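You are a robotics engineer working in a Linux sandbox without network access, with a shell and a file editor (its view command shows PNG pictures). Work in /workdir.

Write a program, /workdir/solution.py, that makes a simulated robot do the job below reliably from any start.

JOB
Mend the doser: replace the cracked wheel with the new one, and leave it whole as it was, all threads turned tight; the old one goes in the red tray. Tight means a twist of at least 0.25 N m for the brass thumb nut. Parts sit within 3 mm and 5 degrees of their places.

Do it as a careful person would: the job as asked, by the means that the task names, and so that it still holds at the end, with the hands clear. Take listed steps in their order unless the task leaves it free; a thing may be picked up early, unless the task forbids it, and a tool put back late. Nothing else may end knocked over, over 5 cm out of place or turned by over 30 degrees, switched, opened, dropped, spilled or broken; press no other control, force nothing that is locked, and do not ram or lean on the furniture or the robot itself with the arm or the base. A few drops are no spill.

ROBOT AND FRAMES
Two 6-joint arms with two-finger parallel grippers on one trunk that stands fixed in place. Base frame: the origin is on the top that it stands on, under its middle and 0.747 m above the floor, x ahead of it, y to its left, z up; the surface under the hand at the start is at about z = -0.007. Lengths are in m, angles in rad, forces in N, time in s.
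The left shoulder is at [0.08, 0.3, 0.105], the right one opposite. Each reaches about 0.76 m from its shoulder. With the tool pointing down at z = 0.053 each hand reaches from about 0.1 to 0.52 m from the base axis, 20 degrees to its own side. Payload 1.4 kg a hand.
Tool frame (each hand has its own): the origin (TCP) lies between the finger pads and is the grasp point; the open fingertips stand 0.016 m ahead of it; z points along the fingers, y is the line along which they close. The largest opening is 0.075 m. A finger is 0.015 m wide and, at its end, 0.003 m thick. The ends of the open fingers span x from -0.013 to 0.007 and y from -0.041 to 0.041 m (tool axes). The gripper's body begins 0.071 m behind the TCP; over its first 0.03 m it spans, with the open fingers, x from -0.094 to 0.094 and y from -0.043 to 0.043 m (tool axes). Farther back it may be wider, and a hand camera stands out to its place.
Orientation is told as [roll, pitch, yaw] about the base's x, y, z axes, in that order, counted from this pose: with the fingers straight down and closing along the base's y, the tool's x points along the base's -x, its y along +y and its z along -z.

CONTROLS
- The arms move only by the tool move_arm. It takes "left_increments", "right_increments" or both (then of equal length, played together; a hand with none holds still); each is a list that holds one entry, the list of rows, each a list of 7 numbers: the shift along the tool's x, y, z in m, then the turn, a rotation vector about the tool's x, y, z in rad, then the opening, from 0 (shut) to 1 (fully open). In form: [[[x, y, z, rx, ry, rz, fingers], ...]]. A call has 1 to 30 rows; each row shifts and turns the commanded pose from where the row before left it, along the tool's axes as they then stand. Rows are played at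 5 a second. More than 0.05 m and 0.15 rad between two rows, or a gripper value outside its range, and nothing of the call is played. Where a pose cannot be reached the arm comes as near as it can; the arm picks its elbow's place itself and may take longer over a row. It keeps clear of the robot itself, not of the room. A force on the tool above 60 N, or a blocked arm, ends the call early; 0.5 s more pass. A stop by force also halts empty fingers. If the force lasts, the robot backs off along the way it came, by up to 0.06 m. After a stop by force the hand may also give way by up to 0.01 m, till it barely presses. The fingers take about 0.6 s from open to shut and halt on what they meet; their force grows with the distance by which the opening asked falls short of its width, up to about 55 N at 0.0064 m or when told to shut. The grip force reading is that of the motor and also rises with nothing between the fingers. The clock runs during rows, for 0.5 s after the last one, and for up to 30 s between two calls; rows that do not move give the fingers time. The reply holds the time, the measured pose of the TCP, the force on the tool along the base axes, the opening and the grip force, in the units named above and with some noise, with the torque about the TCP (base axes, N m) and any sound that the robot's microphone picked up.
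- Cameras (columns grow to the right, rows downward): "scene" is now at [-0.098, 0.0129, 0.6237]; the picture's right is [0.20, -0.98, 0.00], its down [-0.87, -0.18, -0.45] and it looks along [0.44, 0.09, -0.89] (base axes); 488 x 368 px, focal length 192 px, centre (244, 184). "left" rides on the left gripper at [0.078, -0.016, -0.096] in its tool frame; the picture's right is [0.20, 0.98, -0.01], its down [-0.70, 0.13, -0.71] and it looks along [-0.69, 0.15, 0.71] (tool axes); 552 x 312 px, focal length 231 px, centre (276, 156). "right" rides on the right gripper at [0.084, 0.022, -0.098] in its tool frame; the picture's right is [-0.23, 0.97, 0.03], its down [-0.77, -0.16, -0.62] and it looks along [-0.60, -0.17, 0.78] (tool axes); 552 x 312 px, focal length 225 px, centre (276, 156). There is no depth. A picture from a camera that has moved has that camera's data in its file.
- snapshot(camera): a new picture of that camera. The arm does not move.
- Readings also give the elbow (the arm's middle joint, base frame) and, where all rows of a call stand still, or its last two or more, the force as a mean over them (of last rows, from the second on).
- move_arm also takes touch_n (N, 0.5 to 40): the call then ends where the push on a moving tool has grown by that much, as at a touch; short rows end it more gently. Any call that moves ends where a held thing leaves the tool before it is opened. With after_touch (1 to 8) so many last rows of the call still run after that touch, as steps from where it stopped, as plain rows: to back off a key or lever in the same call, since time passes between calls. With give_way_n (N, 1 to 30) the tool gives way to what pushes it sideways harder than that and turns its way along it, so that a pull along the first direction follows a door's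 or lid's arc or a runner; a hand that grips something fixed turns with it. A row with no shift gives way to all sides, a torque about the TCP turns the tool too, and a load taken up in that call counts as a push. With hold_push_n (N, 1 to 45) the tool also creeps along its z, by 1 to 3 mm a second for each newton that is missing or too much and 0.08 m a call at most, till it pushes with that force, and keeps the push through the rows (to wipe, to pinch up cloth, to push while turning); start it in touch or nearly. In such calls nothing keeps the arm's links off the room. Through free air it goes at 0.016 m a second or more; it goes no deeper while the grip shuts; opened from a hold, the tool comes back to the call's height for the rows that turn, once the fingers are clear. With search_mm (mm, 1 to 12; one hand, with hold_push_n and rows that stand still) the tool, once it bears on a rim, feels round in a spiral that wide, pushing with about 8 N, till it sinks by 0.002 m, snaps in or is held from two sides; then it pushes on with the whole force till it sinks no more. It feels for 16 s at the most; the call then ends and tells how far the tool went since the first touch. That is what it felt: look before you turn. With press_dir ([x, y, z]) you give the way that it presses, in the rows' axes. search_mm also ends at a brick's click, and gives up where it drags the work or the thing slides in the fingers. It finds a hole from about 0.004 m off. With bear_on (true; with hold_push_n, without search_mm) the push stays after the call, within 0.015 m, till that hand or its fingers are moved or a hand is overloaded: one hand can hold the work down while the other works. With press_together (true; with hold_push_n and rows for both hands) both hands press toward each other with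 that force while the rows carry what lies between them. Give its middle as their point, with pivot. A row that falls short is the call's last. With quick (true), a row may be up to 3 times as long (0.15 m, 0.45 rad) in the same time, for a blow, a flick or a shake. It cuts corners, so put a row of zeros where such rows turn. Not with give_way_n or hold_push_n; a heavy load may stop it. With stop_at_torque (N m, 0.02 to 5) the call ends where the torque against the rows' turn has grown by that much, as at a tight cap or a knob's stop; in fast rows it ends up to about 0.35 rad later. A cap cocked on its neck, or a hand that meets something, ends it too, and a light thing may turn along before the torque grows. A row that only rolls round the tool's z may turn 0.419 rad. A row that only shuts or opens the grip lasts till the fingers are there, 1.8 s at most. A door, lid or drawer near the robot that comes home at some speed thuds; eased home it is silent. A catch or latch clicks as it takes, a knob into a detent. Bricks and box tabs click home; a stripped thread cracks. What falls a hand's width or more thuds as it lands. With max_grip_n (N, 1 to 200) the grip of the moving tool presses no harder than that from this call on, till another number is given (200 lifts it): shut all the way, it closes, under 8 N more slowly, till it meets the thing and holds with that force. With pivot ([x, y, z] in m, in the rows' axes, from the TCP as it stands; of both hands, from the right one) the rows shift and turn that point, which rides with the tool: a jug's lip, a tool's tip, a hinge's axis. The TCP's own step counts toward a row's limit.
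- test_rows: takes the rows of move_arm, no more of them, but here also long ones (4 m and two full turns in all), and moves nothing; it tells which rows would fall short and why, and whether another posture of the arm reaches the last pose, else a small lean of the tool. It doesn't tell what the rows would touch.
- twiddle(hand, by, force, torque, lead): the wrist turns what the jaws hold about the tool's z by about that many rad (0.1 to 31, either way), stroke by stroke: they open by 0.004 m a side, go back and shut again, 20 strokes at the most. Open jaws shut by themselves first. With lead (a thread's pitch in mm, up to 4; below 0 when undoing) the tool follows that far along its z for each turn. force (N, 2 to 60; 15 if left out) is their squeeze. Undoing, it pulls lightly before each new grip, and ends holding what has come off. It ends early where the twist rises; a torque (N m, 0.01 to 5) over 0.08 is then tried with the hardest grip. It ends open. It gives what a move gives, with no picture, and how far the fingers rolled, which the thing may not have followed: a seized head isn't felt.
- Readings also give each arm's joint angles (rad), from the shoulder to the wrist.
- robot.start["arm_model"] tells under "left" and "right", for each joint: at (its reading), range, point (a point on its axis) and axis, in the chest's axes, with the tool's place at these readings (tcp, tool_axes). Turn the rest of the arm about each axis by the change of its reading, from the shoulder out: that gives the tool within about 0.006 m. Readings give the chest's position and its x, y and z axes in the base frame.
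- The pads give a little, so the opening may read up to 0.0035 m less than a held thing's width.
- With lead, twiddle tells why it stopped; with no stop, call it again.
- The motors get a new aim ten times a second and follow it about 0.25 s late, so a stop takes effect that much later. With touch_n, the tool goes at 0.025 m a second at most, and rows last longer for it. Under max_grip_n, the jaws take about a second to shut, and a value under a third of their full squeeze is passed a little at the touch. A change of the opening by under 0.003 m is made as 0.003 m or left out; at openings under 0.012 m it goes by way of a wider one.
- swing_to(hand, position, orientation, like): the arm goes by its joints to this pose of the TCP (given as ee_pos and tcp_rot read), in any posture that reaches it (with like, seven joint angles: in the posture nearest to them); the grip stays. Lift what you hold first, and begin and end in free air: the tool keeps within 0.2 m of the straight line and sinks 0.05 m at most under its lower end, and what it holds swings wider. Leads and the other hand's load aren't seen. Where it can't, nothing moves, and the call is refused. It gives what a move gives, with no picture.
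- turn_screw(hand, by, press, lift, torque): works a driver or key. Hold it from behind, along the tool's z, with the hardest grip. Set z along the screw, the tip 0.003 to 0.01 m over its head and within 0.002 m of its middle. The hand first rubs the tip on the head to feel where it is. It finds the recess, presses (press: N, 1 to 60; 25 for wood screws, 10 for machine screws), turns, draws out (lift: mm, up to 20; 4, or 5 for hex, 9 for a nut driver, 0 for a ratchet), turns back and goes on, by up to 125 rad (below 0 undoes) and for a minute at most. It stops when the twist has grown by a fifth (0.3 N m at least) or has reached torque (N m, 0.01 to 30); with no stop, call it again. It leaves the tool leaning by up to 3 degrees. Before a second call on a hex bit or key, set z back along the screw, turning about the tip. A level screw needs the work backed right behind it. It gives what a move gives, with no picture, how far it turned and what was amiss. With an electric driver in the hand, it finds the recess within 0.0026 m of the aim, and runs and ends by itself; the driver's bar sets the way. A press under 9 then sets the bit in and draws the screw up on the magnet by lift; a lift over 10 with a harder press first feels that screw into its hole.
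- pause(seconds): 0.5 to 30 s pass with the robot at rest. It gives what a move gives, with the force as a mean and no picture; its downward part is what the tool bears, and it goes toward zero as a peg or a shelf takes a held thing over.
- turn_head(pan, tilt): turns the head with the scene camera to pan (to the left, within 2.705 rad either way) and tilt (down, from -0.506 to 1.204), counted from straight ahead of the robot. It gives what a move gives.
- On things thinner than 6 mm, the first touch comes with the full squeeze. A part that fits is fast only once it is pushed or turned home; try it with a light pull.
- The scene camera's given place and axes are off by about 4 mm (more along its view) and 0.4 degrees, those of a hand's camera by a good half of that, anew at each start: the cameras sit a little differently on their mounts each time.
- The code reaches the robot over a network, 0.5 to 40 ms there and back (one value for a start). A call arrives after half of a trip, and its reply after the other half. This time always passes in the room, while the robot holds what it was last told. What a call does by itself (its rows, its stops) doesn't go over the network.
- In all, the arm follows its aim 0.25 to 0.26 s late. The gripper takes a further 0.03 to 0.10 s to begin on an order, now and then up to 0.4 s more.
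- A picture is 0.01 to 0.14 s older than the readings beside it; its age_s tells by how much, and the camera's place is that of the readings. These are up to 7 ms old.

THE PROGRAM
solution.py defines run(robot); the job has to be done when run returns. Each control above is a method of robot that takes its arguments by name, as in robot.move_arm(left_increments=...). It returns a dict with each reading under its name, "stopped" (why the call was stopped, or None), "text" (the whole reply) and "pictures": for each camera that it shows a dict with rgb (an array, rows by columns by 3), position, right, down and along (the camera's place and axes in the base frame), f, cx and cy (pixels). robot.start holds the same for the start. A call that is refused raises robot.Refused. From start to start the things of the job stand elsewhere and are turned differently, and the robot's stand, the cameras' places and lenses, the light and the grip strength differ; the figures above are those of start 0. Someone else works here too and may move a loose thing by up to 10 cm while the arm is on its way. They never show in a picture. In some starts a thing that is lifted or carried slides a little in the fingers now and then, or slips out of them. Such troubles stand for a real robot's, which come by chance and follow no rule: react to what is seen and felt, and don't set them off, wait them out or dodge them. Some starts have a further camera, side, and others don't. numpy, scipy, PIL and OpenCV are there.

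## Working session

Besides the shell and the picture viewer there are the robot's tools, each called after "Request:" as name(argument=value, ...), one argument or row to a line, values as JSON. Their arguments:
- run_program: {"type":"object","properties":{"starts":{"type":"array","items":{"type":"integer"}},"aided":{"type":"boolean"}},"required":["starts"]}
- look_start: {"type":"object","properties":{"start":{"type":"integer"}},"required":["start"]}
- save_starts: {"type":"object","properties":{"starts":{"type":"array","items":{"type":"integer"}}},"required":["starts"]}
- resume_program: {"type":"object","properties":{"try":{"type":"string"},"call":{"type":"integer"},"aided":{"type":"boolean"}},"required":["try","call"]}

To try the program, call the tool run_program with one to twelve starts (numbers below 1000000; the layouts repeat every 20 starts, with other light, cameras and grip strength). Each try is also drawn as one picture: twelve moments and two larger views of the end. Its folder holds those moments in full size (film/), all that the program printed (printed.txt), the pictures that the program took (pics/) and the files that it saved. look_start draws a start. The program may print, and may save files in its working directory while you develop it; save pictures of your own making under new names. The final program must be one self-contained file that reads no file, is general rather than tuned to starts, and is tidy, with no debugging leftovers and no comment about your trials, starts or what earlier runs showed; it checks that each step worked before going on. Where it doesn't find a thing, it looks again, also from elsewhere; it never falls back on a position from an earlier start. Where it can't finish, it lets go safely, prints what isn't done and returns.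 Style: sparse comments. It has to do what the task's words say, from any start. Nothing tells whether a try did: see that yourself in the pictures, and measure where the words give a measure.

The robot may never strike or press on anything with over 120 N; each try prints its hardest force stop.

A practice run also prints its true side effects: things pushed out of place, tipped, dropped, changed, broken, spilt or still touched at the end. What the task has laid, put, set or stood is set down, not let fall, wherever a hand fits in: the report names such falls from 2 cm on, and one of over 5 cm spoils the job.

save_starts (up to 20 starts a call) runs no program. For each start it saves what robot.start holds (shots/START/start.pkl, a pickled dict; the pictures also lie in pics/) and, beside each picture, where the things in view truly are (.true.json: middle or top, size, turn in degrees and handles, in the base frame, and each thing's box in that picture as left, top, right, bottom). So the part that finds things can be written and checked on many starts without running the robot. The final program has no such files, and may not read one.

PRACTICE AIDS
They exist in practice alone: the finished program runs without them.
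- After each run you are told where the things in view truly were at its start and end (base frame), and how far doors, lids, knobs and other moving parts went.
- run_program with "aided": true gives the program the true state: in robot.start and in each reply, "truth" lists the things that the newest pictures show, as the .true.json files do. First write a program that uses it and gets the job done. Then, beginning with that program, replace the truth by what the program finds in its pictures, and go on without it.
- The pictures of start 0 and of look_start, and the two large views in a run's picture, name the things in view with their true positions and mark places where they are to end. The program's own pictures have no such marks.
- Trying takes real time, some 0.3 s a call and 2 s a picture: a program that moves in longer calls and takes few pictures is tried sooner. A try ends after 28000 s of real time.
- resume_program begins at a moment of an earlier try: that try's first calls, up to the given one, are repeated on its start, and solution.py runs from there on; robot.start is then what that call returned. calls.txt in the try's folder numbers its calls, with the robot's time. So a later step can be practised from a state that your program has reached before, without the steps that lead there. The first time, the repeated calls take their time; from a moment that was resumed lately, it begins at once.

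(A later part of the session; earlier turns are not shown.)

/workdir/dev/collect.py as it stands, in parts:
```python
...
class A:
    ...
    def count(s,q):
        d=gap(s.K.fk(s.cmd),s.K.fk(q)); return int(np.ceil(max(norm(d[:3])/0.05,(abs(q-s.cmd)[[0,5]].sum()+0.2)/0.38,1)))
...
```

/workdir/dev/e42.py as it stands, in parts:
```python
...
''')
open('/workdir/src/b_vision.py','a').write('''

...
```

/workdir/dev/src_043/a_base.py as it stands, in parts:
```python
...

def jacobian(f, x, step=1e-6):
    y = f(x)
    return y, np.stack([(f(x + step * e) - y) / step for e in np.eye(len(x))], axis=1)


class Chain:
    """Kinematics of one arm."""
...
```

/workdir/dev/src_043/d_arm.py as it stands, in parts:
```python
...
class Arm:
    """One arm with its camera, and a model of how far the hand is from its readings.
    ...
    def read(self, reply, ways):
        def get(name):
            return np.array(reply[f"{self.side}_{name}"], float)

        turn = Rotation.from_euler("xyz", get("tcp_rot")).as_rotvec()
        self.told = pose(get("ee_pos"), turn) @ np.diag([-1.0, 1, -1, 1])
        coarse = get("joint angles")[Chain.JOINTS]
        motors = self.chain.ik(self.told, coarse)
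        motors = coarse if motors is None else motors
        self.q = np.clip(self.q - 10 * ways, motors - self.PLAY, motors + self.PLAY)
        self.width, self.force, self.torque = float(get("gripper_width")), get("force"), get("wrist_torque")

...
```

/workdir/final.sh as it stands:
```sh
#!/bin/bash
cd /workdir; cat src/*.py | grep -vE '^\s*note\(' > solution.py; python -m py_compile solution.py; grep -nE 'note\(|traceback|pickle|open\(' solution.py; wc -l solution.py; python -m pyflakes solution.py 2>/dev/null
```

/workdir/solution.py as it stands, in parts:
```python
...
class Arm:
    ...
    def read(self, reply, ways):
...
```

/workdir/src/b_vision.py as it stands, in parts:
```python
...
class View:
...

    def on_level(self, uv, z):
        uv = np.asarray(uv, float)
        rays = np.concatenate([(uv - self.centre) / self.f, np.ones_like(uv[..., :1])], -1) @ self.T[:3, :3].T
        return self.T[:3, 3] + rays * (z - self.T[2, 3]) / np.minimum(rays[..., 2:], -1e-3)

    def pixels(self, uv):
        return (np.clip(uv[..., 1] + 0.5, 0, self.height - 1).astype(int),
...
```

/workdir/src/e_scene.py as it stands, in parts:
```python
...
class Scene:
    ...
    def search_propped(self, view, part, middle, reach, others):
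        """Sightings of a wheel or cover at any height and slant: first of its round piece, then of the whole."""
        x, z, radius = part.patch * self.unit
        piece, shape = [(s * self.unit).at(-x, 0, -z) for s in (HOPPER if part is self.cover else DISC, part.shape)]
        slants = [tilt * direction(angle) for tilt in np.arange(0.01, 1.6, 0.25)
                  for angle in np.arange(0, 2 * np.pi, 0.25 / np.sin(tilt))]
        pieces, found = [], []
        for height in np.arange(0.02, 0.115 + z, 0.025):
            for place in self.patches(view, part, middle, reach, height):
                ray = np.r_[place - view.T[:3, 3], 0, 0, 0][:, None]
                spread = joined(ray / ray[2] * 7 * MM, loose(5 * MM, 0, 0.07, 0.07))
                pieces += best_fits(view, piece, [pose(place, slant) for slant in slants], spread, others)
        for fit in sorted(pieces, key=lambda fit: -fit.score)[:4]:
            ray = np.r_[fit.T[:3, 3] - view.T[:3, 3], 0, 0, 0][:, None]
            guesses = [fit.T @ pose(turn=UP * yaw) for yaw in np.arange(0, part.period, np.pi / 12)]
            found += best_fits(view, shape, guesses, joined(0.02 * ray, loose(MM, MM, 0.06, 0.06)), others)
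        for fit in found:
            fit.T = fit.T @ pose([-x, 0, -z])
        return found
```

```bash
cd /workdir; cat src/f_plan.py; sed -n 1,260p src/g_job.py
```

```text
# ---------------------------------------------------------------- planning

ROOMY, LEANEST = 15 * MM, 0.8


def turned(T, period):
    """T and the poses that do as well for a thing that repeats every period."""
    return [T @ pose(turn=UP * yaw) for yaw in np.arange(0, 2 * np.pi - 0.01, period or np.pi / 9)]


class Planner:
    """Chooses how one arm holds one part and where it lays it aside, if wary with room to spare."""

    def __init__(self, scene, arm, part, wary=True):
        self.scene, self.arm, self.part = scene, arm, part
        self.least = (2 * MM, ROOMY + 3 * MM, 0.05) if wary else (-2 * MM, 8 * MM, 0)
        self.opening = part.width * scene.unit + 12 * MM
        self.body, self.clearance = arm.body(self.opening), scene.obstacles(arm, part)
        self.view, self.doser = arm.preview(part.width * scene.unit), scene.assembly(part) * scene.unit

    def cost(self, T, grip):
        """How awkward it is to bring the part straight down to T, or up from it."""
        arm, hand, seated = self.arm, T @ grip, T[2, 3] > self.scene.table + 0.03
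        lift = self.part.depth * self.scene.unit + 6 * MM if seated else 35 * MM
        low = arm.joints(hand) if lean(hand) < LEANEST else None
        high = None if low is None else arm.joints(raised(hand, lift), low)
        if high is None:
            return np.inf
        points, table = apply(hand, self.body), self.scene.table
        upper = points[self.body[:, 2] < -0.06]
        room = self.clearance(np.maximum(points, [-1, -1, hand[2, 3] - 4 * MM]))
        room_above = self.clearance(np.maximum(upper, [-1, -1, table + 0.04]))
        margin = min(arm.margin(low), arm.margin(high))
        if np.less((room, room_above, margin), self.least).any() or upper[:, 2].min() < table + 8 * MM:
            return np.inf
        cost = 0.15 * abs(low[5]) + np.clip([2 - room / 0.005, 1 - room_above / 0.04, 1 - margin / 0.15], 0, 2).sum()
        cost += sum(2 * np.exp(-norm(low - q) ** 2 / 0.3) for q in arm.bad_postures)
        if seated:
            self.view.T = raised(hand, lift) @ arm.mount
            held = [(self.part.shape * self.scene.unit, raised(T, lift))]
            cost += 150 / (len(self.view.visible(self.doser, self.scene.doser, held)[0]) + 1)
        return cost

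    def best_of(self, goals, *grips):
        costs = [max(self.cost(T, grip) for grip in grips) for T in goals]
        return min(costs), goals[int(np.argmin(costs))]

    def grips(self, T):
        """The hand's poses on the part at T that are worth trying, those most in line with it first."""
        part, unit, yaws = self.part, self.scene.unit, np.arange(24) * np.pi / 12
        if part.period or is_upright(T):
            pitches = (0, 0.15, -0.15, 0.3, -0.3, 0.45, 0.6, 0.75)
            return [tool_pose(part.handle * unit, yaw, pitch) for pitch in pitches for yaw in yaws]
        # A small part that has tipped over is taken across its axis, the fingertips just over what it lies on.
        foot, grips = [*apply(T, UP * 10 * unit)[:2], self.scene.bottom(part, T) + 2 * MM], []
        for yaw, pitch in product(yaws + heading(T[:3, 2]), (0, 0.3, -0.3, 0.55, -0.55, 0.68, -0.68)):
            toe = FINGER_FACE[int(pitch < 0)]
            grips.append(inv(T) @ tool_pose(foot, yaw, pitch) @ pose(-np.array(toe) * [MM, 0, MM]))
        return sorted((grip for grip in grips if abs(grip[2, 1]) < 0.3), key=lean)

    def grip(self, T, goals=()):
        """The hand's pose on the part at T from where it can be brought to one of the goals, or None."""
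        best = np.inf, None
        for grip in self.grips(T):
            cost = lean(grip) * (4 if self.part in self.scene.nuts else 2) + 30 * max(lean(grip) - LEANEST, 0)
            if cost < best[0]:
                cost += 5 * abs(grip[2, 1]) + self.cost(T, grip)
            if cost < best[0] and goals:
                cost += self.best_of(goals, grip)[0]
            if cost < best[0]:
                best = cost, grip
        return best[1]

    def spare_places(self, *grips):
        """Poses on bare table that suit all these grips, well apart from other things, the best first."""
        scene, room = self.scene, self.scene.room
        for thing in [*scene.parts, scene.tray]:
            if thing is not self.part and thing.T is not None:
                room = np.minimum(room, scene.distances(thing.T[:3, 3]) - thing.radius * scene.size(thing))
        room = room - self.part.radius * scene.unit
        out = np.maximum(*[scene.distances(arm.chain.base) for arm in (self.arm, scene.nearest_first()[0])])
        worth = 25 * np.minimum(room, 0.06) - 100 * (out - 0.27) ** 2 - 2 * scene.distances(scene.doser[:3, 3])
        worth -= 8 * apply(inv(scene.doser), scene.ground)[..., 0].clip(0)
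        worth[(room < 8 * MM) | (out > 0.55) | (scene.ground[..., 0] < 0.03)] = -np.inf
        found = []
        while worth.max() > -np.inf and len(found) < 6:
            cell = np.unravel_index(worth.argmax(), worth.shape)
            cost, T = self.best_of(turned(pose([*scene.ground[cell][:2], scene.table]), 0), *grips)
            if cost < np.inf:
                found.append((cost - worth[cell], T))
            worth[scene.distances(scene.ground[cell]) < 0.03] = -np.inf
        return [T for _, T in sorted(found, key=lambda entry: entry[0])]


def route(arm, start, goal, body, clearance):
    """Joint angles that lead up, across and down to goal, no higher than the body needs; or None."""
    def room(q):
        return clearance(apply(arm.hand(q), body))

    def column(q):
        T, rungs = arm.hand(q), [q]
        for lift in np.arange(0.012, 0.3 - T[2, 3], 0.012):
            try:
                rungs.append(arm.reach(raised(T, lift), rungs[-1]))
            except Failed:
                break
        return rungs

    def drawn_in(q, out):
        T = arm.hand(q)
        spoke = (T[:3, 3] - arm.chain.base) * [1, 1, 0]
        return arm.joints(nudged(T, spoke * min(out / norm(spoke) - 1, 0)), q)

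    def crossings(a, b):
        yield [a, b]
        for out in (0.28, 0.22, 0.17):
            knots = [drawn_in(a + share * (b - a), out) for share in (0.2, 0.8)]
            if all(q is not None for q in knots):
                yield [a, *knots, b]
        for share in (0.8, 0.6):
            yield [a, *np.array([a, b]) * [share, 1, 1, 1, 1, 1], b]

    def is_clear(a, b):
        count = int(np.abs(a - b) @ [0.5, 0.3, 0.3, 0.2, 0.2, 0.15] / 0.012) + 2
        return all(room(q) >= need for q in np.linspace(a, b, count))

    up, down = column(start), column(goal)
    need = min(ROOMY, max(map(room, up)), max(map(room, down)))
    i, j = [next(k for k, q in enumerate(side) if room(q) >= need) for side in (up, down)]
    while True:
        for knots in crossings(up[i], down[j]):
            if all(map(is_clear, knots, knots[1:])):
                return up[1:i] + knots + down[:j][::-1]
        if i + 1 < len(up) and (j + 1 == len(down) or arm.hand(up[i])[2, 3] < arm.hand(down[j])[2, 3]):
            i += 1
        elif j + 1 < len(down):
            j += 1
        else:
            return None


# ---------------------------------------------------------------- the job

class Job:
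    """While a part is held, grip is the hand's pose in the part's frame, and grasp what it was at first."""
    ROLL, LEAD = 1.8, 1.0 / (2 * np.pi)

    def __init__(self, robot):
        self.arms = [Arm(robot, side) for side in ("left", "right")]
        self.scene, self.arm, self.troubles = Scene(self.arms), None, (Failed, robot.Refused)
        self.held = self.grasp = self.grip = None
        self.swung = False

    # looking

    def lookout(self, bearing, out, height, roll):
        place = self.arm.chain.base * [1, 1, 0] + out * direction(bearing) + UP * (self.scene.table + height)
        return self.arm.reach(tool_pose(place, bearing - roll * np.sign(self.arm.chain.base[1])))

    def look_down(self, point, roll):
        out = np.clip(norm((point - self.arm.chain.base)[:2]), 0.19, 0.42)
        way = self.way_to(self.lookout(self.arm.bearing(point), out, 0.165, roll), 50 * MM)
        if way:
            self.arm.swing(*way, opening=50 * MM)
        return self.arm.look()

    def perch(self, arm, bearing, roll, pitch):
        bearing, roll = np.sign(arm.chain.base[1]) * np.array([bearing, roll])
        place = arm.chain.base * [1, 1, 0] + 0.2 * direction(bearing) + 0.2 * UP
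        return arm.reach(tool_pose(place, bearing, pitch) @ pose(turn=UP * roll))

    def find_doser(self):
        scene, views = self.scene, []
        doser = Thing("doser", scene.assembly(), "orange", (HOPPER_X, 117.6, 19), 2 * np.pi)
        for arm in self.arms:
            arm.swing(arm.reach(tool_pose([*arm.hand()[:2, 3], 0.19], arm.bearing(arm.hand()[:3, 3]), 0.4)))
        for bearing, pitch in ((0, 0.33), (-0.6, 0.6), (0, 0.7), (-0.3, 0.33)):
            fresh = [] if views else [arm.first_view for arm in self.arms]
            for arm in self.arms:
                for roll in (1.6, 0.55, -0.55, -1.6):
                    arm.swing(self.perch(arm, bearing, roll, pitch), opening=15 * MM)
                    fresh.append(arm.look())
                if not views:
                    arm.find_mount([view for view in fresh if view.arm is arm])
            views += fresh
            found = [fit for view in fresh for fit in scene.search(view, doser, (0.3, 0), 0.6)
                     if fit.support > 0.52 and fit.score > 120]
            note("found", *found)
            if found:
                best = max(found, key=lambda fit: fit.score)
                scene.learn(best)
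                for view in views:
                    if view is not best.view:
                        self.see_doser(view.place())
                return views
        raise Failed("the doser is not in sight")

    def see_doser(self, view, without=None):
        others = [(self.held.shape * self.scene.unit, view.hand @ inv(self.grip))] if self.held else []
        seen = self.scene.sight_doser(view, others, without)
        note("doser", seen, self.scene.doser)
        if seen and not self.held:
            in_camera = inv(view.T) @ seen.T
            self.scene.learn(seen)
            seen.T = view.place().T @ in_camera
        return seen

    def use(self, arm):
        """Changes over to this arm, which first takes its bearings on the doser."""
        if arm is self.arm:
            return []
        if self.arm:
            self.travel(self.arm.rest)
        self.arm, views, sightings = arm, [], 0
        for y, roll in ((0, -1.6), (0.06, -0.8), (-0.06, -0.3), (-0.06, 0.8), (0.06, 1.2), (0, 1.6)):
            views.append(self.look_down(apply(self.scene.doser, (0, y, 0)), roll))
            sightings += self.see_doser(views[-1]) is not None
        if sightings < 2:
            raise Failed("the doser is not where it seemed to be")
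        return views

    def survey(self):
        scene, views = self.scene, self.find_doser()
        near, far = scene.nearest_first()
        for arm in self.arms:
            # An arm rests off to its own side, unless that is toward the wall behind the doser.
            arm.rest = min((self.perch(arm, bearing, 1.6, 0.33) for bearing in (0, 0.6)),
                           key=lambda q: apply(inv(scene.doser), arm.hand(q)[:3, 3])[0])
        far.swing(far.rest)
        views = [view.place() for view in views + self.use(near)]
        missing = [thing for thing in (scene.tray, scene.new) if not self.spot(thing, views)]
        scene.map_table(views)
        for thing in missing:
            self.hunt(thing)
        # The cover needs the most room, so its place is kept free.
        places = Planner(scene, near, scene.cover).spare_places(tool_pose(scene.cover.handle * scene.unit, 0))
        scene.cover.T = places[0] if places else None

    def candidates(self, thing, views, reach):
        """What may be this thing in these pictures."""
        scene, shape = self.scene, thing.shape * self.scene.size(thing)
        middle = (scene.doser if thing.T is None else thing.T)[:3, 3]
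        twins = [scene.seat(other) if other.seated else other.T for other in scene.parts
                 if other is not thing and other.shape is thing.shape and (other.seated or other.T is not None)]

        def is_credible(fit):
            place = apply(inv(scene.doser), fit.T[:3, 3])
            return (fit.count > len(fit.view.visible(shape, fit.T, whole=True)[0]) / 2
                    and place[0] < 0.3 and norm(place[:2]) < (0.6 if place[2] < 0.05 or thing.period else 0.09)
                    and all(norm(gap(fit.T, T)[:3] * [1, 1, 0.3]) > 0.018 for T in twins + thing.mistaken))

        search, others = scene.search_fallen if thing.upset else scene.search, scene.standing(thing)
        return [fit for view in views for fit in search(view, thing, middle, reach, others) if is_credible(fit)]

    def spot(self, thing, views, reach=0.6):
        """Looks for a loose thing in these pictures."""
        found = [fit for fit in self.candidates(thing, views, reach) if fit.support > thing.proof - 0.08 * thing.upset]
        note("spot " + thing.name, *["%.2f/%d/%.1f/t%.0f" % (f.support, f.count, f.surprise, np.degrees(np.pi - lean(f.T))) for f in sorted(found, key=lambda f: -f.score)[:4]])
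        if found:
            T = max(found, key=lambda fit: fit.score + 20 * (fit.view.arm is self.arm)).T
            thing.T = T if thing.upset else self.on_table(T if thing.period else nudged(thing.T, gap(thing.T, T)[:3]))
        return bool(found)

    def examine(self, part):
        """Looks at a part from several sides to see which way up it lies; tells whether it is there."""
        scene, place, views = self.scene, part.T[:3, 3], []
        arm = min(scene.nearest_first(), key=lambda arm: max(norm((place - arm.chain.base)[:2]), 0.45))
        self.use(arm)
        for roll in (-1.7, 0, 1.7):
            for height in (0.12, 0.15) if part.period else (0.06, 0.1, 0.15):
                q = arm.reach(tool_pose(place + UP * height, arm.bearing(place) + roll))
                way = scene.obstacles(arm)(apply(arm.hand(q), self.body(60 * MM))) > ROOMY and self.way_to(q, 60 * MM)
                if way:
                    arm.swing(*way, opening=15 * MM if part.period else 60 * MM)
                    break
            views.append(arm.look())

        def support(T):
            return sum(fit.score for fit in [self.see_lying(view, part, T) for view in views] if fit.count)

        least = 80 if part.period else 40
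        found = [(support(fit.T), fit.T) for fit in self.candidates(part, views, 0.045 + 1.5 * part.radius * MM)]
        note("examine " + part.name, *["%.2f/0/0/t%.0f" % (s, np.degrees(np.pi - lean(T))) for s, T in sorted(found, key=lambda e: -e[0])[:6]])
        worth, part.T = max([(least, part.T), *found], key=lambda entry: entry[0])
        return worth > least

    def see_lying(self, view, part, T):
        turn = loose(0, MM, 0.02, 0.02) if part.upset and part.period else self.spin(part, T, 0.03)
        spread = joined(self.scene.spread(view, T[:3, 3]), loose(2 * MM), turn)
        return locate(view, part.shape * self.scene.unit, T, spread, self.scene.standing(part))

    def on_table(self, T):
        return pose([*T[:2, 3], self.scene.table], UP * heading(T[:3, 0]))

    def hunt(self, thing, needed=True):
        """Looks for a thing from one lookout after another, each time where it is likeliest to show."""
        scene, arm, load = self.scene, self.arm, self.load()
        middle = (scene.doser if thing.T is None else thing.T)[:3, 3]
        cells = level_grid(middle, 0.5, 0.025, scene.table).reshape(-1, 3)
        odds = (np.linalg.norm(cells - middle, axis=1) + (1 if thing.T is None else 0.05)) ** -3
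        rim = circle(0, 0, 0, thing.radius * scene.size(thing), 6)[:, None, :3]
        width = arm.width if load else 15 * MM
        view, body, clearance, sights = arm.preview(width, load), self.body(), scene.obstacles(arm), []
        for out, bearing, roll in product((0.2, 0.3, 0.4), np.linspace(-1.5, 1.5, 11), (0, 1.5, -1.5)):
            q = self.lookout(bearing, out, 0.15, roll)
            if clearance(apply(arm.hand(q), body)) > ROOMY:
                view.T = arm.hand(q) @ arm.mount
                hidden = scene.assembly().hides(*[apply(inv(scene.doser), p) / scene.unit for p in (cells, view.T[:3, 3])])
                near = np.clip(2 - np.linalg.norm(cells - view.T[:3, 3], axis=1) / 0.3, 0, 1)
                sights.append((q, view.shows(cells + rim).mean(axis=0) ** 3 * near * ~hidden))
        for _ in range(min(12, len(sights))):
            q, shown = sights.pop(int(np.argmax([shown @ odds for _, shown in sights])))
            way = self.way_to(q)
            if way:
                arm.swing(*way, opening=None if load else width)
                view, odds = arm.look().place(load), odds * (1 - 0.9 * shown)
                if self.spot(thing, [view]):
                    return scene.map_table([view])
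        if needed:
            raise Failed(f"the {thing.name} is not in sight")

    def see_held(self, view):
        """Finds how the part sits between the fingers."""
        part, axes, best = self.held, np.kron(np.eye(2), view.hand[:3, :3]), -1
        self.check_hold()
        for slack, pitch in [(1, 0), *product([4], (0, 0.25, -0.25, 0.5, -0.5, 0.75, -0.75, 1, -1))]:
            guess = view.hand @ pose(turn=(0, pitch, 0)) @ inv(self.grasp)
            spread = axes @ np.diag([1.5 * MM * slack, 0.3 * MM, 0.7 * MM * slack, 0.008, 0.02 * slack, 0.001])
            spread = joined(shifted(spread, view.hand[:3, 3], guess[:3, 3]), self.spin(part, guess, 0.02 * slack))
            fit = locate(view, part.shape * self.scene.unit, guess, spread)
            worth = fit.support - 0.05 * (slack > 1) - 0.1 * (pitch != 0)
            if worth > best:
                best, seen = worth, fit
            if slack > 1 and not pitch and seen.support > 0.55:
                break
        note("held", "-", "-", seen, view.hand @ inv(self.grasp))
        if part.upset and (seen.support < 0.35 or not part.period):
            return view.hand @ inv(self.grip)
        if seen.support < 0.35:
            raise Failed(f"the {part.name} is not to be seen in the hand")
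        before, self.grip = self.grip, inv(seen.T) @ view.hand
        if norm(gap(before, self.grip)[3:5]) > 0.2:
            self.grasp, self.swung = self.grip, True
            raise Failed(f"the {part.name} has swung round in the fingers")
        return seen.T

    def spin(self, part, T, angle):
        return shifted(loose(yaw=angle * (part.period > 0)), apply(T, part.handle * self.scene.unit), T[:3, 3])

    def is_seated(self, part, slack=2.5 * MM):
        """Looks, also from elsewhere, whether a part sits in its place."""
        scene, (x, z, radius) = self.scene, part.patch * self.scene.unit
        for roll in (None, -1, 1):
            view = self.look_down(scene.seat(part)[:3, 3], roll) if roll else self.arm.look()
            doser = scene.sight_doser(view)
            seat, spread = scene.seat(part, doser and doser.T), loose(0.4 * MM, slack, 0.02, 0.05 * bool(part.period))
            seen = locate(view, part.shape * scene.unit, seat, spread, scene.standing(part))
            tint = tinted(view, part.tint, apply(seen.T, circle(x, 0, z, 0.45 * radius, 12)[:, :3])).mean()
            miss = gap(seat, seen.T)
            note("off seat", doser, seen, seat, tint / 1000)
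            if seen.support > 0.45 and tint > 0.3 and norm(miss[:3]) < slack and norm(miss[3:]) < 0.07:
                return True
        return False

    # moving

    def load(self):
        return [apply(inv(self.grip), self.held.shape.marks[:, :3] * self.scene.unit)] if self.held else []

    def body(self, opening=0.0):
        """Points all over the hand and what it holds, with room for a swung part to swing on."""
        points = [self.arm.body(max(self.arm.width, opening))]
        if self.held:
            underside = self.held.shape.marks[:, :3] * [1, 1, 0] * self.scene.unit
            load = np.vstack([*self.load(), apply(inv(self.grip), underside)])
            points += [load @ rot((0, pitch, 0)) for pitch in ((-0.6, 0, 0.6) if self.swung else (0,))]
        return np.vstack(points)

    def way_to(self, goal, opening=None):
        arm, bounds = self.arm, (self.body(opening or 0), self.scene.obstacles(self.arm, floor=25 * MM))
        for stops in ([arm.q, goal], [arm.q, arm.rest, goal]):
            legs = [route(arm, *ends, *bounds) for ends in zip(stops, stops[1:])]
            if all(legs):
                return sum(legs, [])
        return None

    def travel(self, goal, opening=None):
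        way = self.way_to(goal, opening)
        if not way:
            raise Failed("there is no clear way for the hand")
        self.arm.swing(*way, opening=opening)

    def settle(self, T, tolerance=0.7 * MM):
        before = 0.0
        for tries in range(7):
            self.arm.line(T)
            miss = gap(self.arm.hand(), T)
            note("settle", miss)
            if max(norm(miss[:2]) / tolerance, abs(miss[2]) / (1.2 * MM)) < 1 + 0.15 * tries ** 2:
```

```bash
cd /workdir; sed -n 260,650p src/g_job.py; cat dev/tail.py
```

```text
            if max(norm(miss[:2]) / tolerance, abs(miss[2]) / (1.2 * MM)) < 1 + 0.15 * tries ** 2:
                return
            if norm(miss[:3]) > 12 * MM or min(norm(miss[:3]), before) > 5 * MM:
                break
            before = norm(miss[:3])
        raise Failed("something is in the hand's way")

    def choose_grip(self, part, goals):
        """A grip that suits one of the goals or, failing that, any grip."""
        T = self.scene.seat(part) if part.seated else part.T
        for aims, arm, wary in product((goals, ()), self.scene.nearest_first(), (True, False)):
            grip = Planner(self.scene, arm, part, wary).grip(T, aims)
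            if grip is not None:
                self.use(arm)
                return grip
        raise Failed(f"the {part.name} cannot be reached")

    def opening(self, part):
        return part.width * self.scene.unit + 12 * MM

    def overlap(self, part):
        """How far the fingertips reach below the top of a part that they hold."""
        return (part.height - part.handle[2]) * self.scene.unit + TIP

    def has(self, part):
        return abs(self.arm.width + MM - part.width * self.scene.unit) < 3 * MM

    def check_hold(self):
        if self.held and not self.has(self.held):
            raise Failed(f"the {self.held.name} has slipped out of the fingers")

    def close_on(self, part, T):
        self.arm.grip(0.0)
        note("closed", self.arm.width, gap(T @ self.grip, self.arm.hand()))
        if not self.has(part):
            self.arm.grip(self.opening(part))
            raise Failed(f"the fingers missed the {part.name}")
        grasp = inv(T) @ self.arm.hand()
        grasp[:3, 3] -= grasp[:3, 1] * (grasp[:3, 1] @ (grasp[:3, 3] - part.handle * self.scene.unit))
        self.held, self.grasp, self.grip, self.swung = part, grasp, grasp, False
        part.T, part.upset, part.mistaken = None, not (part.period or is_upright(T)), []

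    def take_at_seat(self, part, grip):
        """Shuts the fingers on a part on the doser; gives the part's pose."""
        scene, arm = self.scene, self.arm
        self.travel(arm.reach(raised(scene.seat(part) @ grip, self.overlap(part) + 10 * MM)), self.opening(part))
        seen = self.see_doser(arm.look())
        T, self.grip = scene.seat(part, seen and seen.T), grip
        self.settle(T @ grip)
        self.close_on(part, T)
        return T

    def bear(self, T, rise, push):
        """Moves the hand along the upright through T while it pushes down with this force."""
        self.arm.line(raised(T, self.arm.hand()[2, 3] - T[2, 3] + rise), 4 * MM, free=False, push=push)

    def lift_off(self, part, T):
        arm, start, pull = self.arm, self.arm.hand(), 0
        clear = (T @ self.grip)[2, 3] + part.depth * self.scene.unit + 4 * MM
        while arm.hand()[2, 3] < clear:
            before = arm.hand()[2, 3]
            self.bear(start, np.clip(clear - before + 3 * MM, 6 * MM, 12 * MM), -pull)
            self.check_hold()
            note("lift", pull, gap(start, arm.hand()), arm)
            pull += 5 * (arm.hand()[2, 3] < before + 3 * MM)
            if pull > 40:
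                raise Failed(f"the {part.name} does not come off")
        part.seated = False
        self.see_held(arm.look())

    def pick_up(self, part, goals):
        for lenience in (0.9, 0.85, 0.75, 0.7, 0.6):
            if part.upset and not self.examine(part):
                part.mistaken.append(part.T)
                self.hunt(part)
                continue
            grip, arm = self.choose_grip(part, goals), self.arm
            back = (part.T[:3, 2] if part.period else UP) * (self.overlap(part) + 20 * MM)
            self.travel(arm.reach(nudged(part.T @ grip, back)), self.opening(part) + 8 * MM)
            view = arm.look()
            seen = self.see_lying(view, part, part.T)
            note("lying", seen, part.T)
            if seen.support > lenience * part.proof * (1 if is_upright(part.T) else 0.7):
                break
            if not self.spot(part, [view], 0.15):
                self.hunt(part)
        else:
            raise Failed(f"the {part.name} is not where it seemed to be")
        part.T, self.grip = seen.T, grip
        self.settle(seen.T @ grip)
        self.close_on(part, seen.T)
        arm.line(raised(arm.hand(), 15 * MM), 5 * MM)
        self.see_held(arm.look())

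    def take(self, part, goals=()):
        if part.seated and part in self.scene.nuts:
            self.unscrew(part)
        elif part.seated:
            self.lift_off(part, self.take_at_seat(part, self.choose_grip(part, goals)))
        elif part is not self.held:
            self.pick_up(part, goals)

    def fetch(self, part, goals):
        """Takes the part, anew if the grip suits none of the goals; gives the goal that suits best."""
        for _ in range(6):
            self.take(part, goals)
            cost, goal = Planner(self.scene, self.arm, part, False).best_of(goals, self.grip)
            note("cost", cost / 1000)
            fit_arm = part is self.scene.old or self.arm is self.scene.nearest_first()[0]
            if cost < np.inf and fit_arm and not part.upset:
                return goal
            self.lay_aside(goals)
        raise Failed(f"no grip on the {part.name} suits its place")

    def lay_aside(self, goals=()):
        """Sets the held part down on bare table, as nearly upright as the hand can lean."""
        axis = direction(heading(self.grip[:3, 2]) + np.pi / 2)
        for wary, most in product((True, False), (0.78, 0.68, 0.58, 0.48)):
            tilt = pose(turn=axis * max(lean(self.grip) - most, 0))
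            tilt = raised(tilt, -self.scene.bottom(self.held, tilt))
            planner, grips = Planner(self.scene, self.arm, self.held, wary), [tilt @ self.grip]
            if tilt[2, 2] < 0.7:
                # The part will stay on its side, so it has to be taken again with the opposite lean.
                grips.append(nudged(grips[0], turn=axis * (most + 0.55)))
            places = planner.spare_places(*grips)
            if places:
                break
        note("lay aside", most / 1000, lean(self.grip) / 1000)
        if goals and is_upright(tilt):
            places.sort(key=lambda T: planner.grip(T, goals) is None)
        self.set_down([T @ tilt for T in places])

    def lower(self, goal):
        """Lets the hand down to goal in short pushes; gives how far above it the hand stays."""
        arm, left, stalls = self.arm, gap(goal, self.arm.hand())[2], 0
        while left > 0.5 * MM and stalls < 2:
            arm.line(raised(goal, max(left - (9 + 4 * stalls) * MM, -4 * MM)), 2 * MM, free=False)
            self.check_hold()
            note("lower", gap(goal, arm.hand()), arm)
            before, left = left, gap(goal, arm.hand())[2]
            stalls = stalls + 1 if left > before - 1.5 * MM else 0
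        return left

    def set_down(self, places):
        arm, part = self.arm, self.held
        for T in places:
            way = self.way_to(arm.reach(raised(T @ self.grip, 30 * MM)))
            if way:
                break
        else:
            raise Failed(f"there is no room to set the {part.name} down")
        arm.swing(*way)
        self.see_held(arm.look())
        if self.lower(raised(T @ self.grip, -6 * MM)) > (24 if part.upset else 16) * MM:
            raise Failed(f"something lies under the {part.name}")
        note("down", gap(T @ self.grip, arm.hand()))
        part.T = self.on_table(arm.hand() @ inv(self.grip))
        self.release()

    def release(self):
        part, self.held = self.held, None
        self.arm.grip(self.opening(part))
        self.arm.line(raised(self.arm.hand(), self.overlap(part) + 12 * MM))

    def hold_over_seat(self, part, goal, height):
        """Brings the held part to this height over its seat by sight; gives the seat as seen."""
        for tolerance in np.linspace(0.8, 2.5, 9) * MM:
            view = self.arm.look()
            T = self.see_held(view)
            seen = self.see_doser(view)
            seat = (seen.T if seen else self.scene.doser) @ goal
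            miss = gap(T, raised(seat, height))
            note("over", miss)
            if norm(miss[:2]) < tolerance and abs(miss[2]) < 2.5 * MM and norm(miss[3:]) < 25 * tolerance:
                return seat
            self.settle(raised(seat, height) @ self.grip, 0.6 * MM)
        raise Failed(f"the {part.name} does not line up with its seat")

    def slide_on(self, part, period, entry, rest):
        """Lets a part down its pins from entry to rest (mm over its seat); gives the seat as seen."""
        T = self.fetch(part, turned(self.scene.seat(part), period))
        scene, arm, self.arm.heard = self.scene, self.arm, ""
        self.travel(arm.reach(raised(T @ self.grip, part.depth * scene.unit + 8 * MM)))
        height = entry * scene.unit + 3.5 * MM
        for radius, count in ((0, 1), (1.4 * MM, 6), (2.6 * MM, 10), (3.8 * MM, 14)):
            seat = self.hold_over_seat(part, inv(scene.doser) @ T, height)
            for aside in circle(0, 0, 0, radius, count):
                hand = nudged(seat @ self.grip, aside[:3])
                if radius:
                    self.settle(raised(hand, height), MM)
                if self.lower(hand) < rest * scene.unit:
                    part.seated = True
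                    return seat
                arm.line(raised(hand, height + 2 * MM), 4 * MM)
        raise Failed(f"the {part.name} does not go on")

    def press_home(self, knob, seat):
        """Presses on the knob with the shut fingertips until it snaps in."""
        arm, hand = self.arm, seat @ self.grip
        hand = nudged(hand, apply(seat, UP * knob.height * self.scene.unit) - apply(hand, (5.5 * MM, 0, TIP)))
        arm.grip(0.0)
        self.settle(raised(hand, 4 * MM))
        self.lower(raised(hand, -2 * MM))
        for push in range(14, 57, 7):
            self.bear(hand, 0, push)
            note("pushed", push, gap(hand, arm.hand()), arm)
            if "snap" in arm.heard or arm.stopped:
                break
        self.bear(hand, 0, push / 2)
        arm.line(raised(hand, 15 * MM), 4 * MM)
        arm.grip(self.opening(knob))

    # threads

    def roll(self, hand):
        """How far the hand is turned clockwise from looking straight away from its arm's foot."""
        return wrap(self.arm.bearing(hand[:3, 3]) - heading(-hand[:3, 0]))

    def rolled(self, T, roll):
        """The hand's pose at this roll, with the nut that it grips at T."""
        return T @ pose(turn=UP * (self.roll(T @ self.grip) - roll)) @ self.grip

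    def turn(self, T, roll, lead=0.0, **options):
        """Rolls the hand about the nut at T, following a thread's lead; gives the nut's new place."""
        start, T = self.roll(self.arm.hand()), pose(T[:3, 3])
        angles = np.linspace(0, roll - start, int(abs(roll - start) / 0.38) + 2)[1:]
        places = [raised(T, -angle * lead * self.scene.unit) for angle in angles]
        self.arm.follow([self.rolled(place, start + angle) for place, angle in zip(places, angles)], **options)
        return raised(T, (start - self.roll(self.arm.hand())) * lead * self.scene.unit)

    def take_nut(self, nut, roll):
        self.use(self.scene.nearest_first()[0])
        seat = self.scene.seat(nut)
        yaw = self.arm.bearing(seat[:3, 3]) - roll - heading(seat[:3, 0])
        return self.take_at_seat(nut, tool_pose(nut.handle * self.scene.unit, yaw))

    def regrip(self, nut, T, roll):
        self.held, self.grip = None, tool_pose(nut.handle * self.scene.unit, 0)
        self.arm.grip(self.opening(nut))
        T = self.turn(T, roll)
        self.settle(self.rolled(T, roll), 1.0 * MM)
        self.close_on(nut, T)

    def on_thread(self):
        """Tries the held nut with a light pull."""
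        before = self.arm.hand()
        self.arm.line(raised(before, 10 * MM), 4 * MM, free=False)
        note("pulled", gap(before, self.arm.hand())[:3], self.arm)
        return self.arm.hand()[2, 3] < before[2, 3] + 5 * MM

    def unscrew(self, nut):
        seat = T = self.take_nut(nut, self.ROLL)
        for _ in range(30):
            T = raised(self.turn(raised(T, MM), -self.ROLL, self.LEAD, free=False), -MM)
            if not self.on_thread():
                return self.lift_off(nut, seat)
            T[2, 3] = min(T[2, 3], seat[2, 3] + 8 * MM)
            self.regrip(nut, T, self.ROLL)
        raise Failed(f"the {nut.name} does not come off")

    def tighten(self, nut, T):
        """Turns on in small steps; tells whether the nut has borne well over the twist asked for."""
        self.regrip(nut, T, -self.ROLL)
        last, twists = 0.0, []
        for angle in np.arange(0.08, 1.25, 0.08):
            self.turn(T, angle - self.ROLL, free=False)
            self.arm.wait()
            twist = self.arm.torque[2]
            last, twists = twist, np.r_[twists, (last + twist) / 2]
            note("twist", twist, gap(T @ self.grip, self.arm.hand())[:3], self.arm)
            if twists[-1] > 0.46:
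                break
        return twists.max() > 0.34

    # steps

    def take_off(self, part):
        self.take(part)
        self.lay_aside()

    def discard(self, part):
        tray = self.scene.tray
        self.take(part, turned(raised(tray.T, 3 * MM), 0))
        self.hunt(tray)
        self.set_down([self.fetch(part, turned(raised(tray.T, 3 * MM), 0))])
        self.hunt(tray)
        self.hunt(part)
        note("in tray", gap(tray.T, part.T))
        if np.abs(apply(inv(tray.T), part.T[:3, 3])).max() > 0.04:
            raise Failed(f"the {part.name} is not in the tray")

    def put_on(self, part):
        scene = self.scene
        entry = STUD_TOP - part.seat[2] if part is scene.cover else part.depth
        seat = self.slide_on(part, part.period or 2 * np.pi, entry, 7 if part is scene.knob else 2)
        self.release()
        if part is scene.knob and "snap" not in self.arm.heard:
            self.press_home(part, seat)
        if not self.is_seated(part):
            raise Failed(f"the {part.name} does not sit in its place")

    def screw_on(self, nut):
        seat = self.take_nut(nut, -self.ROLL) if nut.seated else self.slide_on(nut, 0, nut.depth, nut.depth - 6)
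        T = raised(seat, gap(seat @ self.grip, self.arm.hand())[2])
        for _ in range(30):
            self.regrip(nut, T, -self.ROLL)
            T = raised(self.turn(raised(T, -2 * MM), self.ROLL, self.LEAD, free=False, stop_at_torque=0.2), 2 * MM)
            T[2, 3] = max(T[2, 3], seat[2, 3])
            note("turned", gap(T @ self.grip, self.arm.hand())[:3], T[2, 3] - seat[2, 3], self.arm)
            if self.arm.stopped and T[2, 3] < seat[2, 3] + 3 * MM and self.tighten(nut, T):
                self.release()
                if self.is_seated(nut):
                    return
                break
        raise Failed(f"the {nut.name} does not get tight in its place")

    def steps(self):
        scene = self.scene
        return [*[("take off", self.take_off, part) for part in (scene.knob, *scene.nuts, scene.cover)],
                ("discard", self.discard, scene.old),
                *[("put on", self.put_on, part) for part in (scene.new, scene.cover)],
                *[("screw tight", self.screw_on, nut) for nut in scene.nuts],
                ("put on", self.put_on, scene.knob)]

    # mishaps

    def attempt(self, step, part):
        for tries in range(7):
            try:
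                if tries:
                    self.recover()
                return step(part)
            except self.troubles as trouble:
                note("TROUBLE", traceback.format_exc())
                print(f"Trouble: {trouble}.")
                self.arm.bad_postures.append(self.arm.q)
                part.upset, part.mistaken = True, []
        raise Failed(f"seven tries with the {part.name} came to nothing")

    def recover(self):
        """Gets the hand free and looks where things now are."""
        arm, part = self.arm, self.held
        arm.wait()
        lost = part and not self.has(part)
        if lost:
            part.T, part.seated = self.on_table(arm.hand() @ inv(self.grip)), False
        if lost or (part and part.seated):
            self.release()
        arm.line(raised(arm.hand(), 30 * MM), 5 * MM, free=False)
        if lost and norm(gap(part.T, self.scene.seat(part))[:2]) < 0.05:
            if self.is_seated(part, (3 if part.period else 10) * MM):
                part.T, part.seated = None, True
        for thing in self.scene.lying():
            self.hunt(thing, needed=False)

    def withdraw(self):
        """Sets down what is still held and takes the hand away from the work."""
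        if self.held and not self.held.seated:
            try:
                self.lay_aside()
            except self.troubles:
                self.lower(raised(self.arm.hand(), self.scene.table - self.arm.hand()[2, 3]))
        if self.held:
            self.release()
        if self.arm:
            self.travel(self.arm.rest)


def run(robot):
    job = Job(robot)
    steps = job.steps()
    try:
        job.survey()
        while steps:
            job.attempt(*steps[0][1:])
            steps.pop(0)
    except job.troubles as trouble:
        print(f"Stopped: {trouble}.")
    try:
        job.withdraw()
    except job.troubles as trouble:
        print(f"The hand is not clear: {trouble}.")
    left = "; ".join(f"{words} the {part.name}" for words, _, part in steps)
    print(f"Not done: {left}." if steps else "The doser is mended.")


# ---- development harness
import pickle, time, traceback
np.set_printoptions(precision=1, suppress=True, linewidth=220)
DEV = dict(calls=0, truth={}, reply={}, clock=0, job=None, views=[], pics=0)
LOG = open('log.txt', 'w')
def note(tag, *args):
    out = []; seen = None
    for a in args:
        if isinstance(a, Sighting): seen = a; out.append('%.2f/%d/%.1f' % (a.support, a.count, getattr(a, 'surprise', 0)))
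        elif isinstance(a, Arm): out.append('F%s T%s w%.1f' % (a.force, a.torque * 100, a.width * 1e3))
        elif isinstance(a, np.ndarray) and a.shape == (4, 4): out.append(str(gap(a, seen.T) * 1e3) if seen else '-')
        elif isinstance(a, (np.ndarray, float)): out.append(str(np.round(a * 1e3, 1)))
        else: out.append(str(a))
    print('  [%d %.0fs]' % (DEV['calls'], DEV['clock']), tag, ' '.join(' '.join(out).split()), file=LOG, flush=True)
class Spy:
    def __init__(s, robot): s._r = robot; s.start = robot.start; s.Refused = robot.Refused
    def __getattr__(s, name):
        def call(**kw):
            r = getattr(s._r, name)(**kw); DEV['calls'] += 1; DEV['clock'] = r.get('clock', DEV['clock'])
            if name != 'snapshot':
                extra = [l for l in r['text'].split('\n') if l and not l.startswith(('left_', 'right_', 'chest', 'head', 'clock')) and 'joints allow' not in l]
                if extra: note('TEXT', str(extra)[:300])
            else: DEV['truth'] = [t for t in r.get('truth', []) if 'centre' in t]; DEV['pics'] += 1
            return r
        return call
_look = Arm.look
def look(self):
    v = _look(self); job = DEV['job']; sc = job.scene
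    DEV['views'].append(dict(call=DEV['calls'], side=self.side, png=cv2.imencode('.png', v.rgb)[1], f=v.f, c=v.centre + 0.5, q=v.q, w=v.width_read, truth=DEV['truth'], state=state(job, False)))
    return v
Arm.look = look
def state(job, full=True):
    sc = job.scene
    s = dict(arms=[{k: copy.copy(v) for k, v in a.__dict__.items() if k not in ('robot', 'chain', 'first_view')} for a in job.arms],
             scene={k: copy.copy(getattr(sc, k, None)) for k in ('doser', 'first', 'unit', 'table', 'x', 'doubt') + (('ground', 'room', 'votes', 'heights', 'tone') if full else ())},
             things=[{k: copy.copy(v) for k, v in t.__dict__.items() if k != 'shape'} for t in sc.parts + [sc.tray]], arm=job.arms.index(job.arm or job.arms[0]),
             held=None if job.held is None else sc.parts.index(job.held), job={k: copy.copy(v) for k, v in job.__dict__.items() if k not in ('arms', 'arm', 'scene', 'held', 'troubles')})
    if full: s['records'] = [(job.arms.index(r.arm), *r[1:]) for r in sc.records]
    return s
def restore(job, s):
    sc = job.scene
    for a, d in zip(job.arms, s['arms']): a.__dict__.update(d)
    sc.__dict__.update(s['scene']); job.__dict__.update(s['job']); job.arm = job.arms[s['arm']]
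    for t, d in zip(sc.parts + [sc.tray], s['things']): t.__dict__.update({k: v for k, v in d.items() if k in ('T', 'seated', 'seat', 'turn')})
    job.held = None if s['held'] is None else sc.parts[s['held']]
    sc.records = [Record(job.arms[r[0]], *r[1:]) for r in s.get('records', [])]
_run, _Job = run, Job
def run(robot):
    states = {}; t0 = time.time()
    class DevJob(_Job):
        def __init__(s, r): super().__init__(r); DEV['job'] = s; s.k = RESUME[1] if RESUME else 0
        def survey(s):
            if not RESUME: return super().survey()
            restore(s, pickle.load(open('/workdir/runs/%s/states.pkl' % RESUME[0], 'rb'))[RESUME[1]])
            if 'experiment' in globals(): experiment(s); raise SystemError('experiment over')
        def steps(s): return super().steps()[RESUME[1] if RESUME else 0:LAST]
        def attempt(s, step, part):
            states[s.k] = state(s); note('=== step', s.k, step.__name__, part.name); s.k += 1
            super().attempt(step, part)
    globals()['Job'] = DevJob
    try: _run(Spy(robot))
    except Exception as e:
        note('EXC', traceback.format_exc()); print('CRASH:', repr(e))
    finally:
        print('calls', DEV['calls'], 'pics', DEV['pics'], 'clock', DEV['clock'], 'real %.0f' % (time.time() - t0))
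        pickle.dump(states, open('states.pkl', 'wb')); pickle.dump(DEV['views'], open('views.pkl', 'wb'))
```

```bash
cd /workdir/dev; export OMP_NUM_THREADS=1 OPENBLAS_NUM_THREADS=1; cat x10.py x12.py; cat lg.sh tk.py; for s in 320 321 325; do echo == $s; python tk.py 044_start$s "new wheel" 0 999 | tail -5; done
```

```text
def experiment(job):
    sc = job.scene; rng = np.random.default_rng(int(abs(sc.doser[0, 3]) * 1e7) % 1000 + SEED)
    def make(kind):
        st = {'drop': True}
        def drop(part):
            goal = job.fetch(part, turned(sc.seat(part), part.period)); arm = job.arm
            if st.pop('drop', None):
                way = job.way_to(arm.reach(raised(goal @ job.grip, part.depth * sc.unit + 8 * MM)))
                path = np.vstack([np.linspace(a, b, 30) for a, b in zip(way, way[1:])])
                d = np.array([norm(gap(arm.hand(q) @ inv(job.grip), goal)[:2]) for q in path])
                want = rng.uniform(*kind); k = int(np.argmin(abs(d - want)))
                job.travel(path[k]); note('DROP', part.name, d[k])
                arm.grip(0.06)
                raise Failed('injected')
            note('RESULT', part.name)
            job.lay_aside()
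        return drop
    for kind, p in (((0.05, 0.12), sc.cover), ((0.005, 0.05), sc.new), ((0.003, 0.05), sc.cover), ((0.05, 0.11), sc.new)):
        note('=== step', 0, p.name)
        _Job.attempt(job, make(kind), p)
SEED = 0
def experiment(job):
    sc = job.scene; rng = np.random.default_rng(int(abs(sc.doser[0, 3]) * 1e7) % 1000 + SEED)
    def make(kind):
        st = {'drop': True}
        def drop(part):
            goal = job.fetch(part, turned(sc.seat(part), part.period)); arm = job.arm
            if st.pop('drop', None):
                way = job.way_to(arm.reach(raised(goal @ job.grip, part.depth * sc.unit + 8 * MM)))
                path = np.vstack([np.linspace(a, b, 30) for a, b in zip(way, way[1:])])
                d = np.array([norm(gap(arm.hand(q) @ inv(job.grip), goal)[:2]) for q in path])
                want = rng.uniform(*kind); k = int(np.argmin(abs(d - want)))
                job.travel(path[k]); note('DROP', part.name, d[k])
                arm.grip(0.06)
                raise Failed('injected')
            note('RESULT', part.name)
            job.lay_aside()
        return drop
    for kind, p in (((0.05, 0.12), sc.cover), ((0.005, 0.05), sc.new), ((0.003, 0.05), sc.cover), ((0.05, 0.11), sc.new)):
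        note('=== step', 0, p.name)
        _Job.attempt(job, make(kind), p)
SEED = 0
_steps0 = _Job.steps
_Job.steps = lambda job: _steps0(job)[:5] + [('drops', lambda part: experiment2(job), job.scene.new)]
_attempt0 = _Job.attempt
def experiment2(job):
    try: experiment(job)
    except Failed as e: print('GAVE UP', e)
#!/bin/bash
# lg.sh run from to [pattern-to-drop]
awk -v a=$2 -v b=$3 '/^  \[[0-9]+ /{n=substr($1,2)+0; if(n>=a&&n<=b) print}' /workdir/runs/$1/log.txt | grep -Ev "${4:-settle}" | sed -E 's/Traceback.*(Failed|Refused|Error)/\1/; s/^ +//; s/ [0-9]+s\]/]/' | cut -c1-${W:-150}
# track of true poses: run name from to
import sys,pickle
last={}
for e in pickle.load(open('/workdir/runs/%s/views.pkl'%sys.argv[1],'rb')):
    if int(sys.argv[3])<=e['call']<=int(sys.argv[4]):
        now=[(t['centre'],t['yaw'],t['tilt']) for t in e['truth'] if sys.argv[2] in t['name']]
        if now and now!=last: print(e['call'],*now); last=now
== 320
354 ([0.088, 0.096, 0.038], 133.0, 1)
381 ([0.086, 0.098, 0.009], 131.0, 0)
467 ([0.086, 0.099, 0.025], 131.0, 0)
475 ([0.193, 0.156, 0.013], -103.0, 153)
614 ([0.192, 0.157, 0.013], -102.0, 153)
== 321
4 ([0.37, -0.314, 0.01], 57.0, 0)
341 ([0.368, -0.314, 0.022], 57.0, 0)
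348 ([0.171, -0.211, 0.013], 64.0, 153)
== 325
4 ([0.353, -0.131, 0.014], 57.0, 0)
262 ([0.422, -0.086, 0.014], 98.0, 0)
302 ([0.422, -0.086, 0.026], 98.0, 0)
309 ([0.393, -0.246, 0.014], -174.0, 180)
```

```bash
cd /workdir; ./final.sh; python - <<'E'
import re,ast
s=open('solution.py').read(); t=ast.parse(s)
names=set()
for n in ast.walk(t):
    if isinstance(n,(ast.FunctionDef,ast.ClassDef)): names.add(n.name)
    if isinstance(n,ast.Name) and isinstance(n.ctx,ast.Store): names.add(n.id)
    if isinstance(n,ast.Attribute) and isinstance(n.ctx,ast.Store): names.add(n.attr)
    if isinstance(n,ast.arg): names.add(n.arg)
for n in sorted(names):
    if len(re.findall(r'\b'+n+r'\b',s))<2: print('unused',n)
# attrs stored but never loaded
ld={n.attr for n in ast.walk(t) if isinstance(n,ast.Attribute) and isinstance(n.ctx,ast.Load)}
print({n.attr for n in ast.walk(t) if isinstance(n,ast.Attribute) and isinstance(n.ctx,ast.Store)}-ld)
# locals unused per function
for f in ast.walk(t):
    if isinstance(f,ast.FunctionDef):
        st={n.id for n in ast.walk(f) if isinstance(n,ast.Name) and isinstance(n.ctx,ast.Store)}|{a.arg for a in f.args.args}
        l={n.id for n in ast.walk(f) if isinstance(n,ast.Name) and isinstance(n.ctx,ast.Load)}
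        if st-l-{'_','self'}: print(f.name,st-l-{'_','self'})
print(max(map(len,s.splitlines())), sum(len(l)>120 for l in s.splitlines()))
E
grep -n on_level dev/*.py | cut -c1-80 | head; cat runs/044_start320/printed.txt | tail -8; head -c 1500 runs/044_start320/calls.txt
```

```text
1730 solution.py
unused __add__
unused __mul__
unused jacobian
unused on_level
unused run
{'force'}
search_propped {'radius'}
123 3
Trouble: the fingers missed the new wheel.
Trouble: the fingers missed the new wheel.
Trouble: the fingers missed the new wheel.
Trouble: the fingers missed the new wheel.
Trouble: the fingers missed the new wheel.
GAVE UP seven tries with the new wheel came to nothing
The doser is mended.
calls 679 pics 188 clock 1256.1 real 1776
1 1.2 s move_arm
2 2.3 s move_arm
3 4.6 s move_arm
4 4.7 s snapshot
5 6.5 s move_arm
6 6.5 s snapshot
7 8.3 s move_arm
8 8.3 s snapshot
9 10.1 s move_arm
10 10.1 s snapshot
11 13.2 s move_arm
12 13.2 s snapshot
13 15.0 s move_arm
14 15.0 s snapshot
15 16.7 s move_arm
16 16.8 s snapshot
17 18.5 s move_arm
18 18.6 s snapshot
19 32.9 s move_arm
20 35.1 s move_arm
21 35.2 s snapshot
22 37.2 s move_arm
23 37.2 s snapshot
24 39.2 s move_arm
25 39.3 s snapshot
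26 41.6 s move_arm
27 41.6 s snapshot
28 43.6 s move_arm
29 43.6 s snapshot
30 45.4 s move_arm
31 45.4 s snapshot
32 53.0 s move_arm
33 53.0 s snapshot
34 54.5 s move_arm
35 56.2 s move_arm
36 57.3 s move_arm
37 58.6 s move_arm
38 60.0 s move_arm
39 60.0 s snapshot
40 63.0 s move_arm
41 63.0 s snapshot
42 64.7 s move_arm
43 66.2 s move_arm
44 67.8 s move_arm
45 69.3 s move_arm
46 70.8 s move_arm
47 72.4 s move_arm
48 73.5 s move_arm
49 74.8 s move_arm
50 77.8 s move_arm
51 77.8 s snapshot
52 79.1 s move_arm
53 79.9 s move_arm
54 80.6 s move_arm
55 81.7 s move_arm
56 84.3 s move_arm
57 85.4 s move_arm
58 86.5 s move_arm
59 89.1 s move_arm
60 89.9 s move_arm
61 90.6 s move_arm
62 91.4 s move_arm
63 92.5 s move_arm
64 95.0 s move_arm
65 96.2 s move_arm
66 97.1 s move_arm
67 99.6 s move_arm
68 100.4 s move_arm
69 101.1 s move_arm
70 102.2 s move_arm
71 104.8 s move_arm
72 105.9 s move_arm
73 107.0 s move_arm
74 109.6 s move_arm
75 110.3 s move_arm
76 111.5 s move_arm
77 114.0 s move_arm
78 115.1 s move_arm
79 116.3 s move_arm
80 1
```

```bash
cd /workdir; cat dev/ed.py; awk 'length>120{print FILENAME": "FNR": "$0}' solution.py; python - <<'E'
import re
def sub(f,a,b):
    p='/workdir/'+f; s=open(p).read(); assert s.count(a)==1,(f,a,s.count(a)); open(p,'w').write(s.replace(a,b))
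sub('src/a_base.py','''def jacobian(f, x, step=1e-6):
    y = f(x)
    return y, np.stack([(f(x + step * e) - y) / step for e in np.eye(len(x))], axis=1)


''','')
sub('src/b_vision.py','''    def on_level(self, uv, z):
        uv = np.asarray(uv, float)
        rays = np.concatenate([(uv - self.centre) / self.f, np.ones_like(uv[..., :1])], -1) @ self.T[:3, :3].T
        return self.T[:3, 3] + rays * (z - self.T[2, 3]) / np.minimum(rays[..., 2:], -1e-3)

''','')
sub('src/d_arm.py','''self.width, self.force, self.torque = float(get("gripper_width")), get("force"), get("wrist_torque")''','''self.width, self.torque = float(get("gripper_width")), get("wrist_torque")''')
sub('src/e_scene.py','''        x, z, radius = part.patch * self.unit
        piece,''','''        x, z, _ = part.patch * self.unit
        piece,''')
sub('dev/tail.py','''_look = Arm.look''','''_read = Arm.read
def read(self, reply, ways): _read(self, reply, ways); self.force = np.array(reply[self.side + '_force'], float)
Arm.read = read
_look = Arm.look''')
E
```

```text
def sub(path, old, new, count=1):
    path=path if path.startswith('/') else '/workdir/src/'+path
    s=open(path).read(); assert old in s, (path, old); open(path,'w').write(s.replace(old,new,count))
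def block(path, start, end, new):
    path=path if path.startswith('/') else '/workdir/src/'+path
    s=open(path).read(); a=s.index(start); b=s.index(end,a+1) if end else len(s); open(path,'w').write(s[:a]+new+s[b:])
solution.py: 632:         camera = apply(self.mount, [(x, y, z) for x in (-0.026, 0.026) for y in (-0.026, 0.026) for z in (-0.034, 0.004)])
solution.py: 637:         return np.vstack([points[np.unique(np.c_[cells, points[:, 2] > -0.02], axis=0, return_index=True)[1]], WRIST * MM])
solution.py: 1273:                 hidden = scene.assembly().hides(*[apply(inv(scene.doser), p) / scene.unit for p in (cells, view.T[:3, 3])])
```

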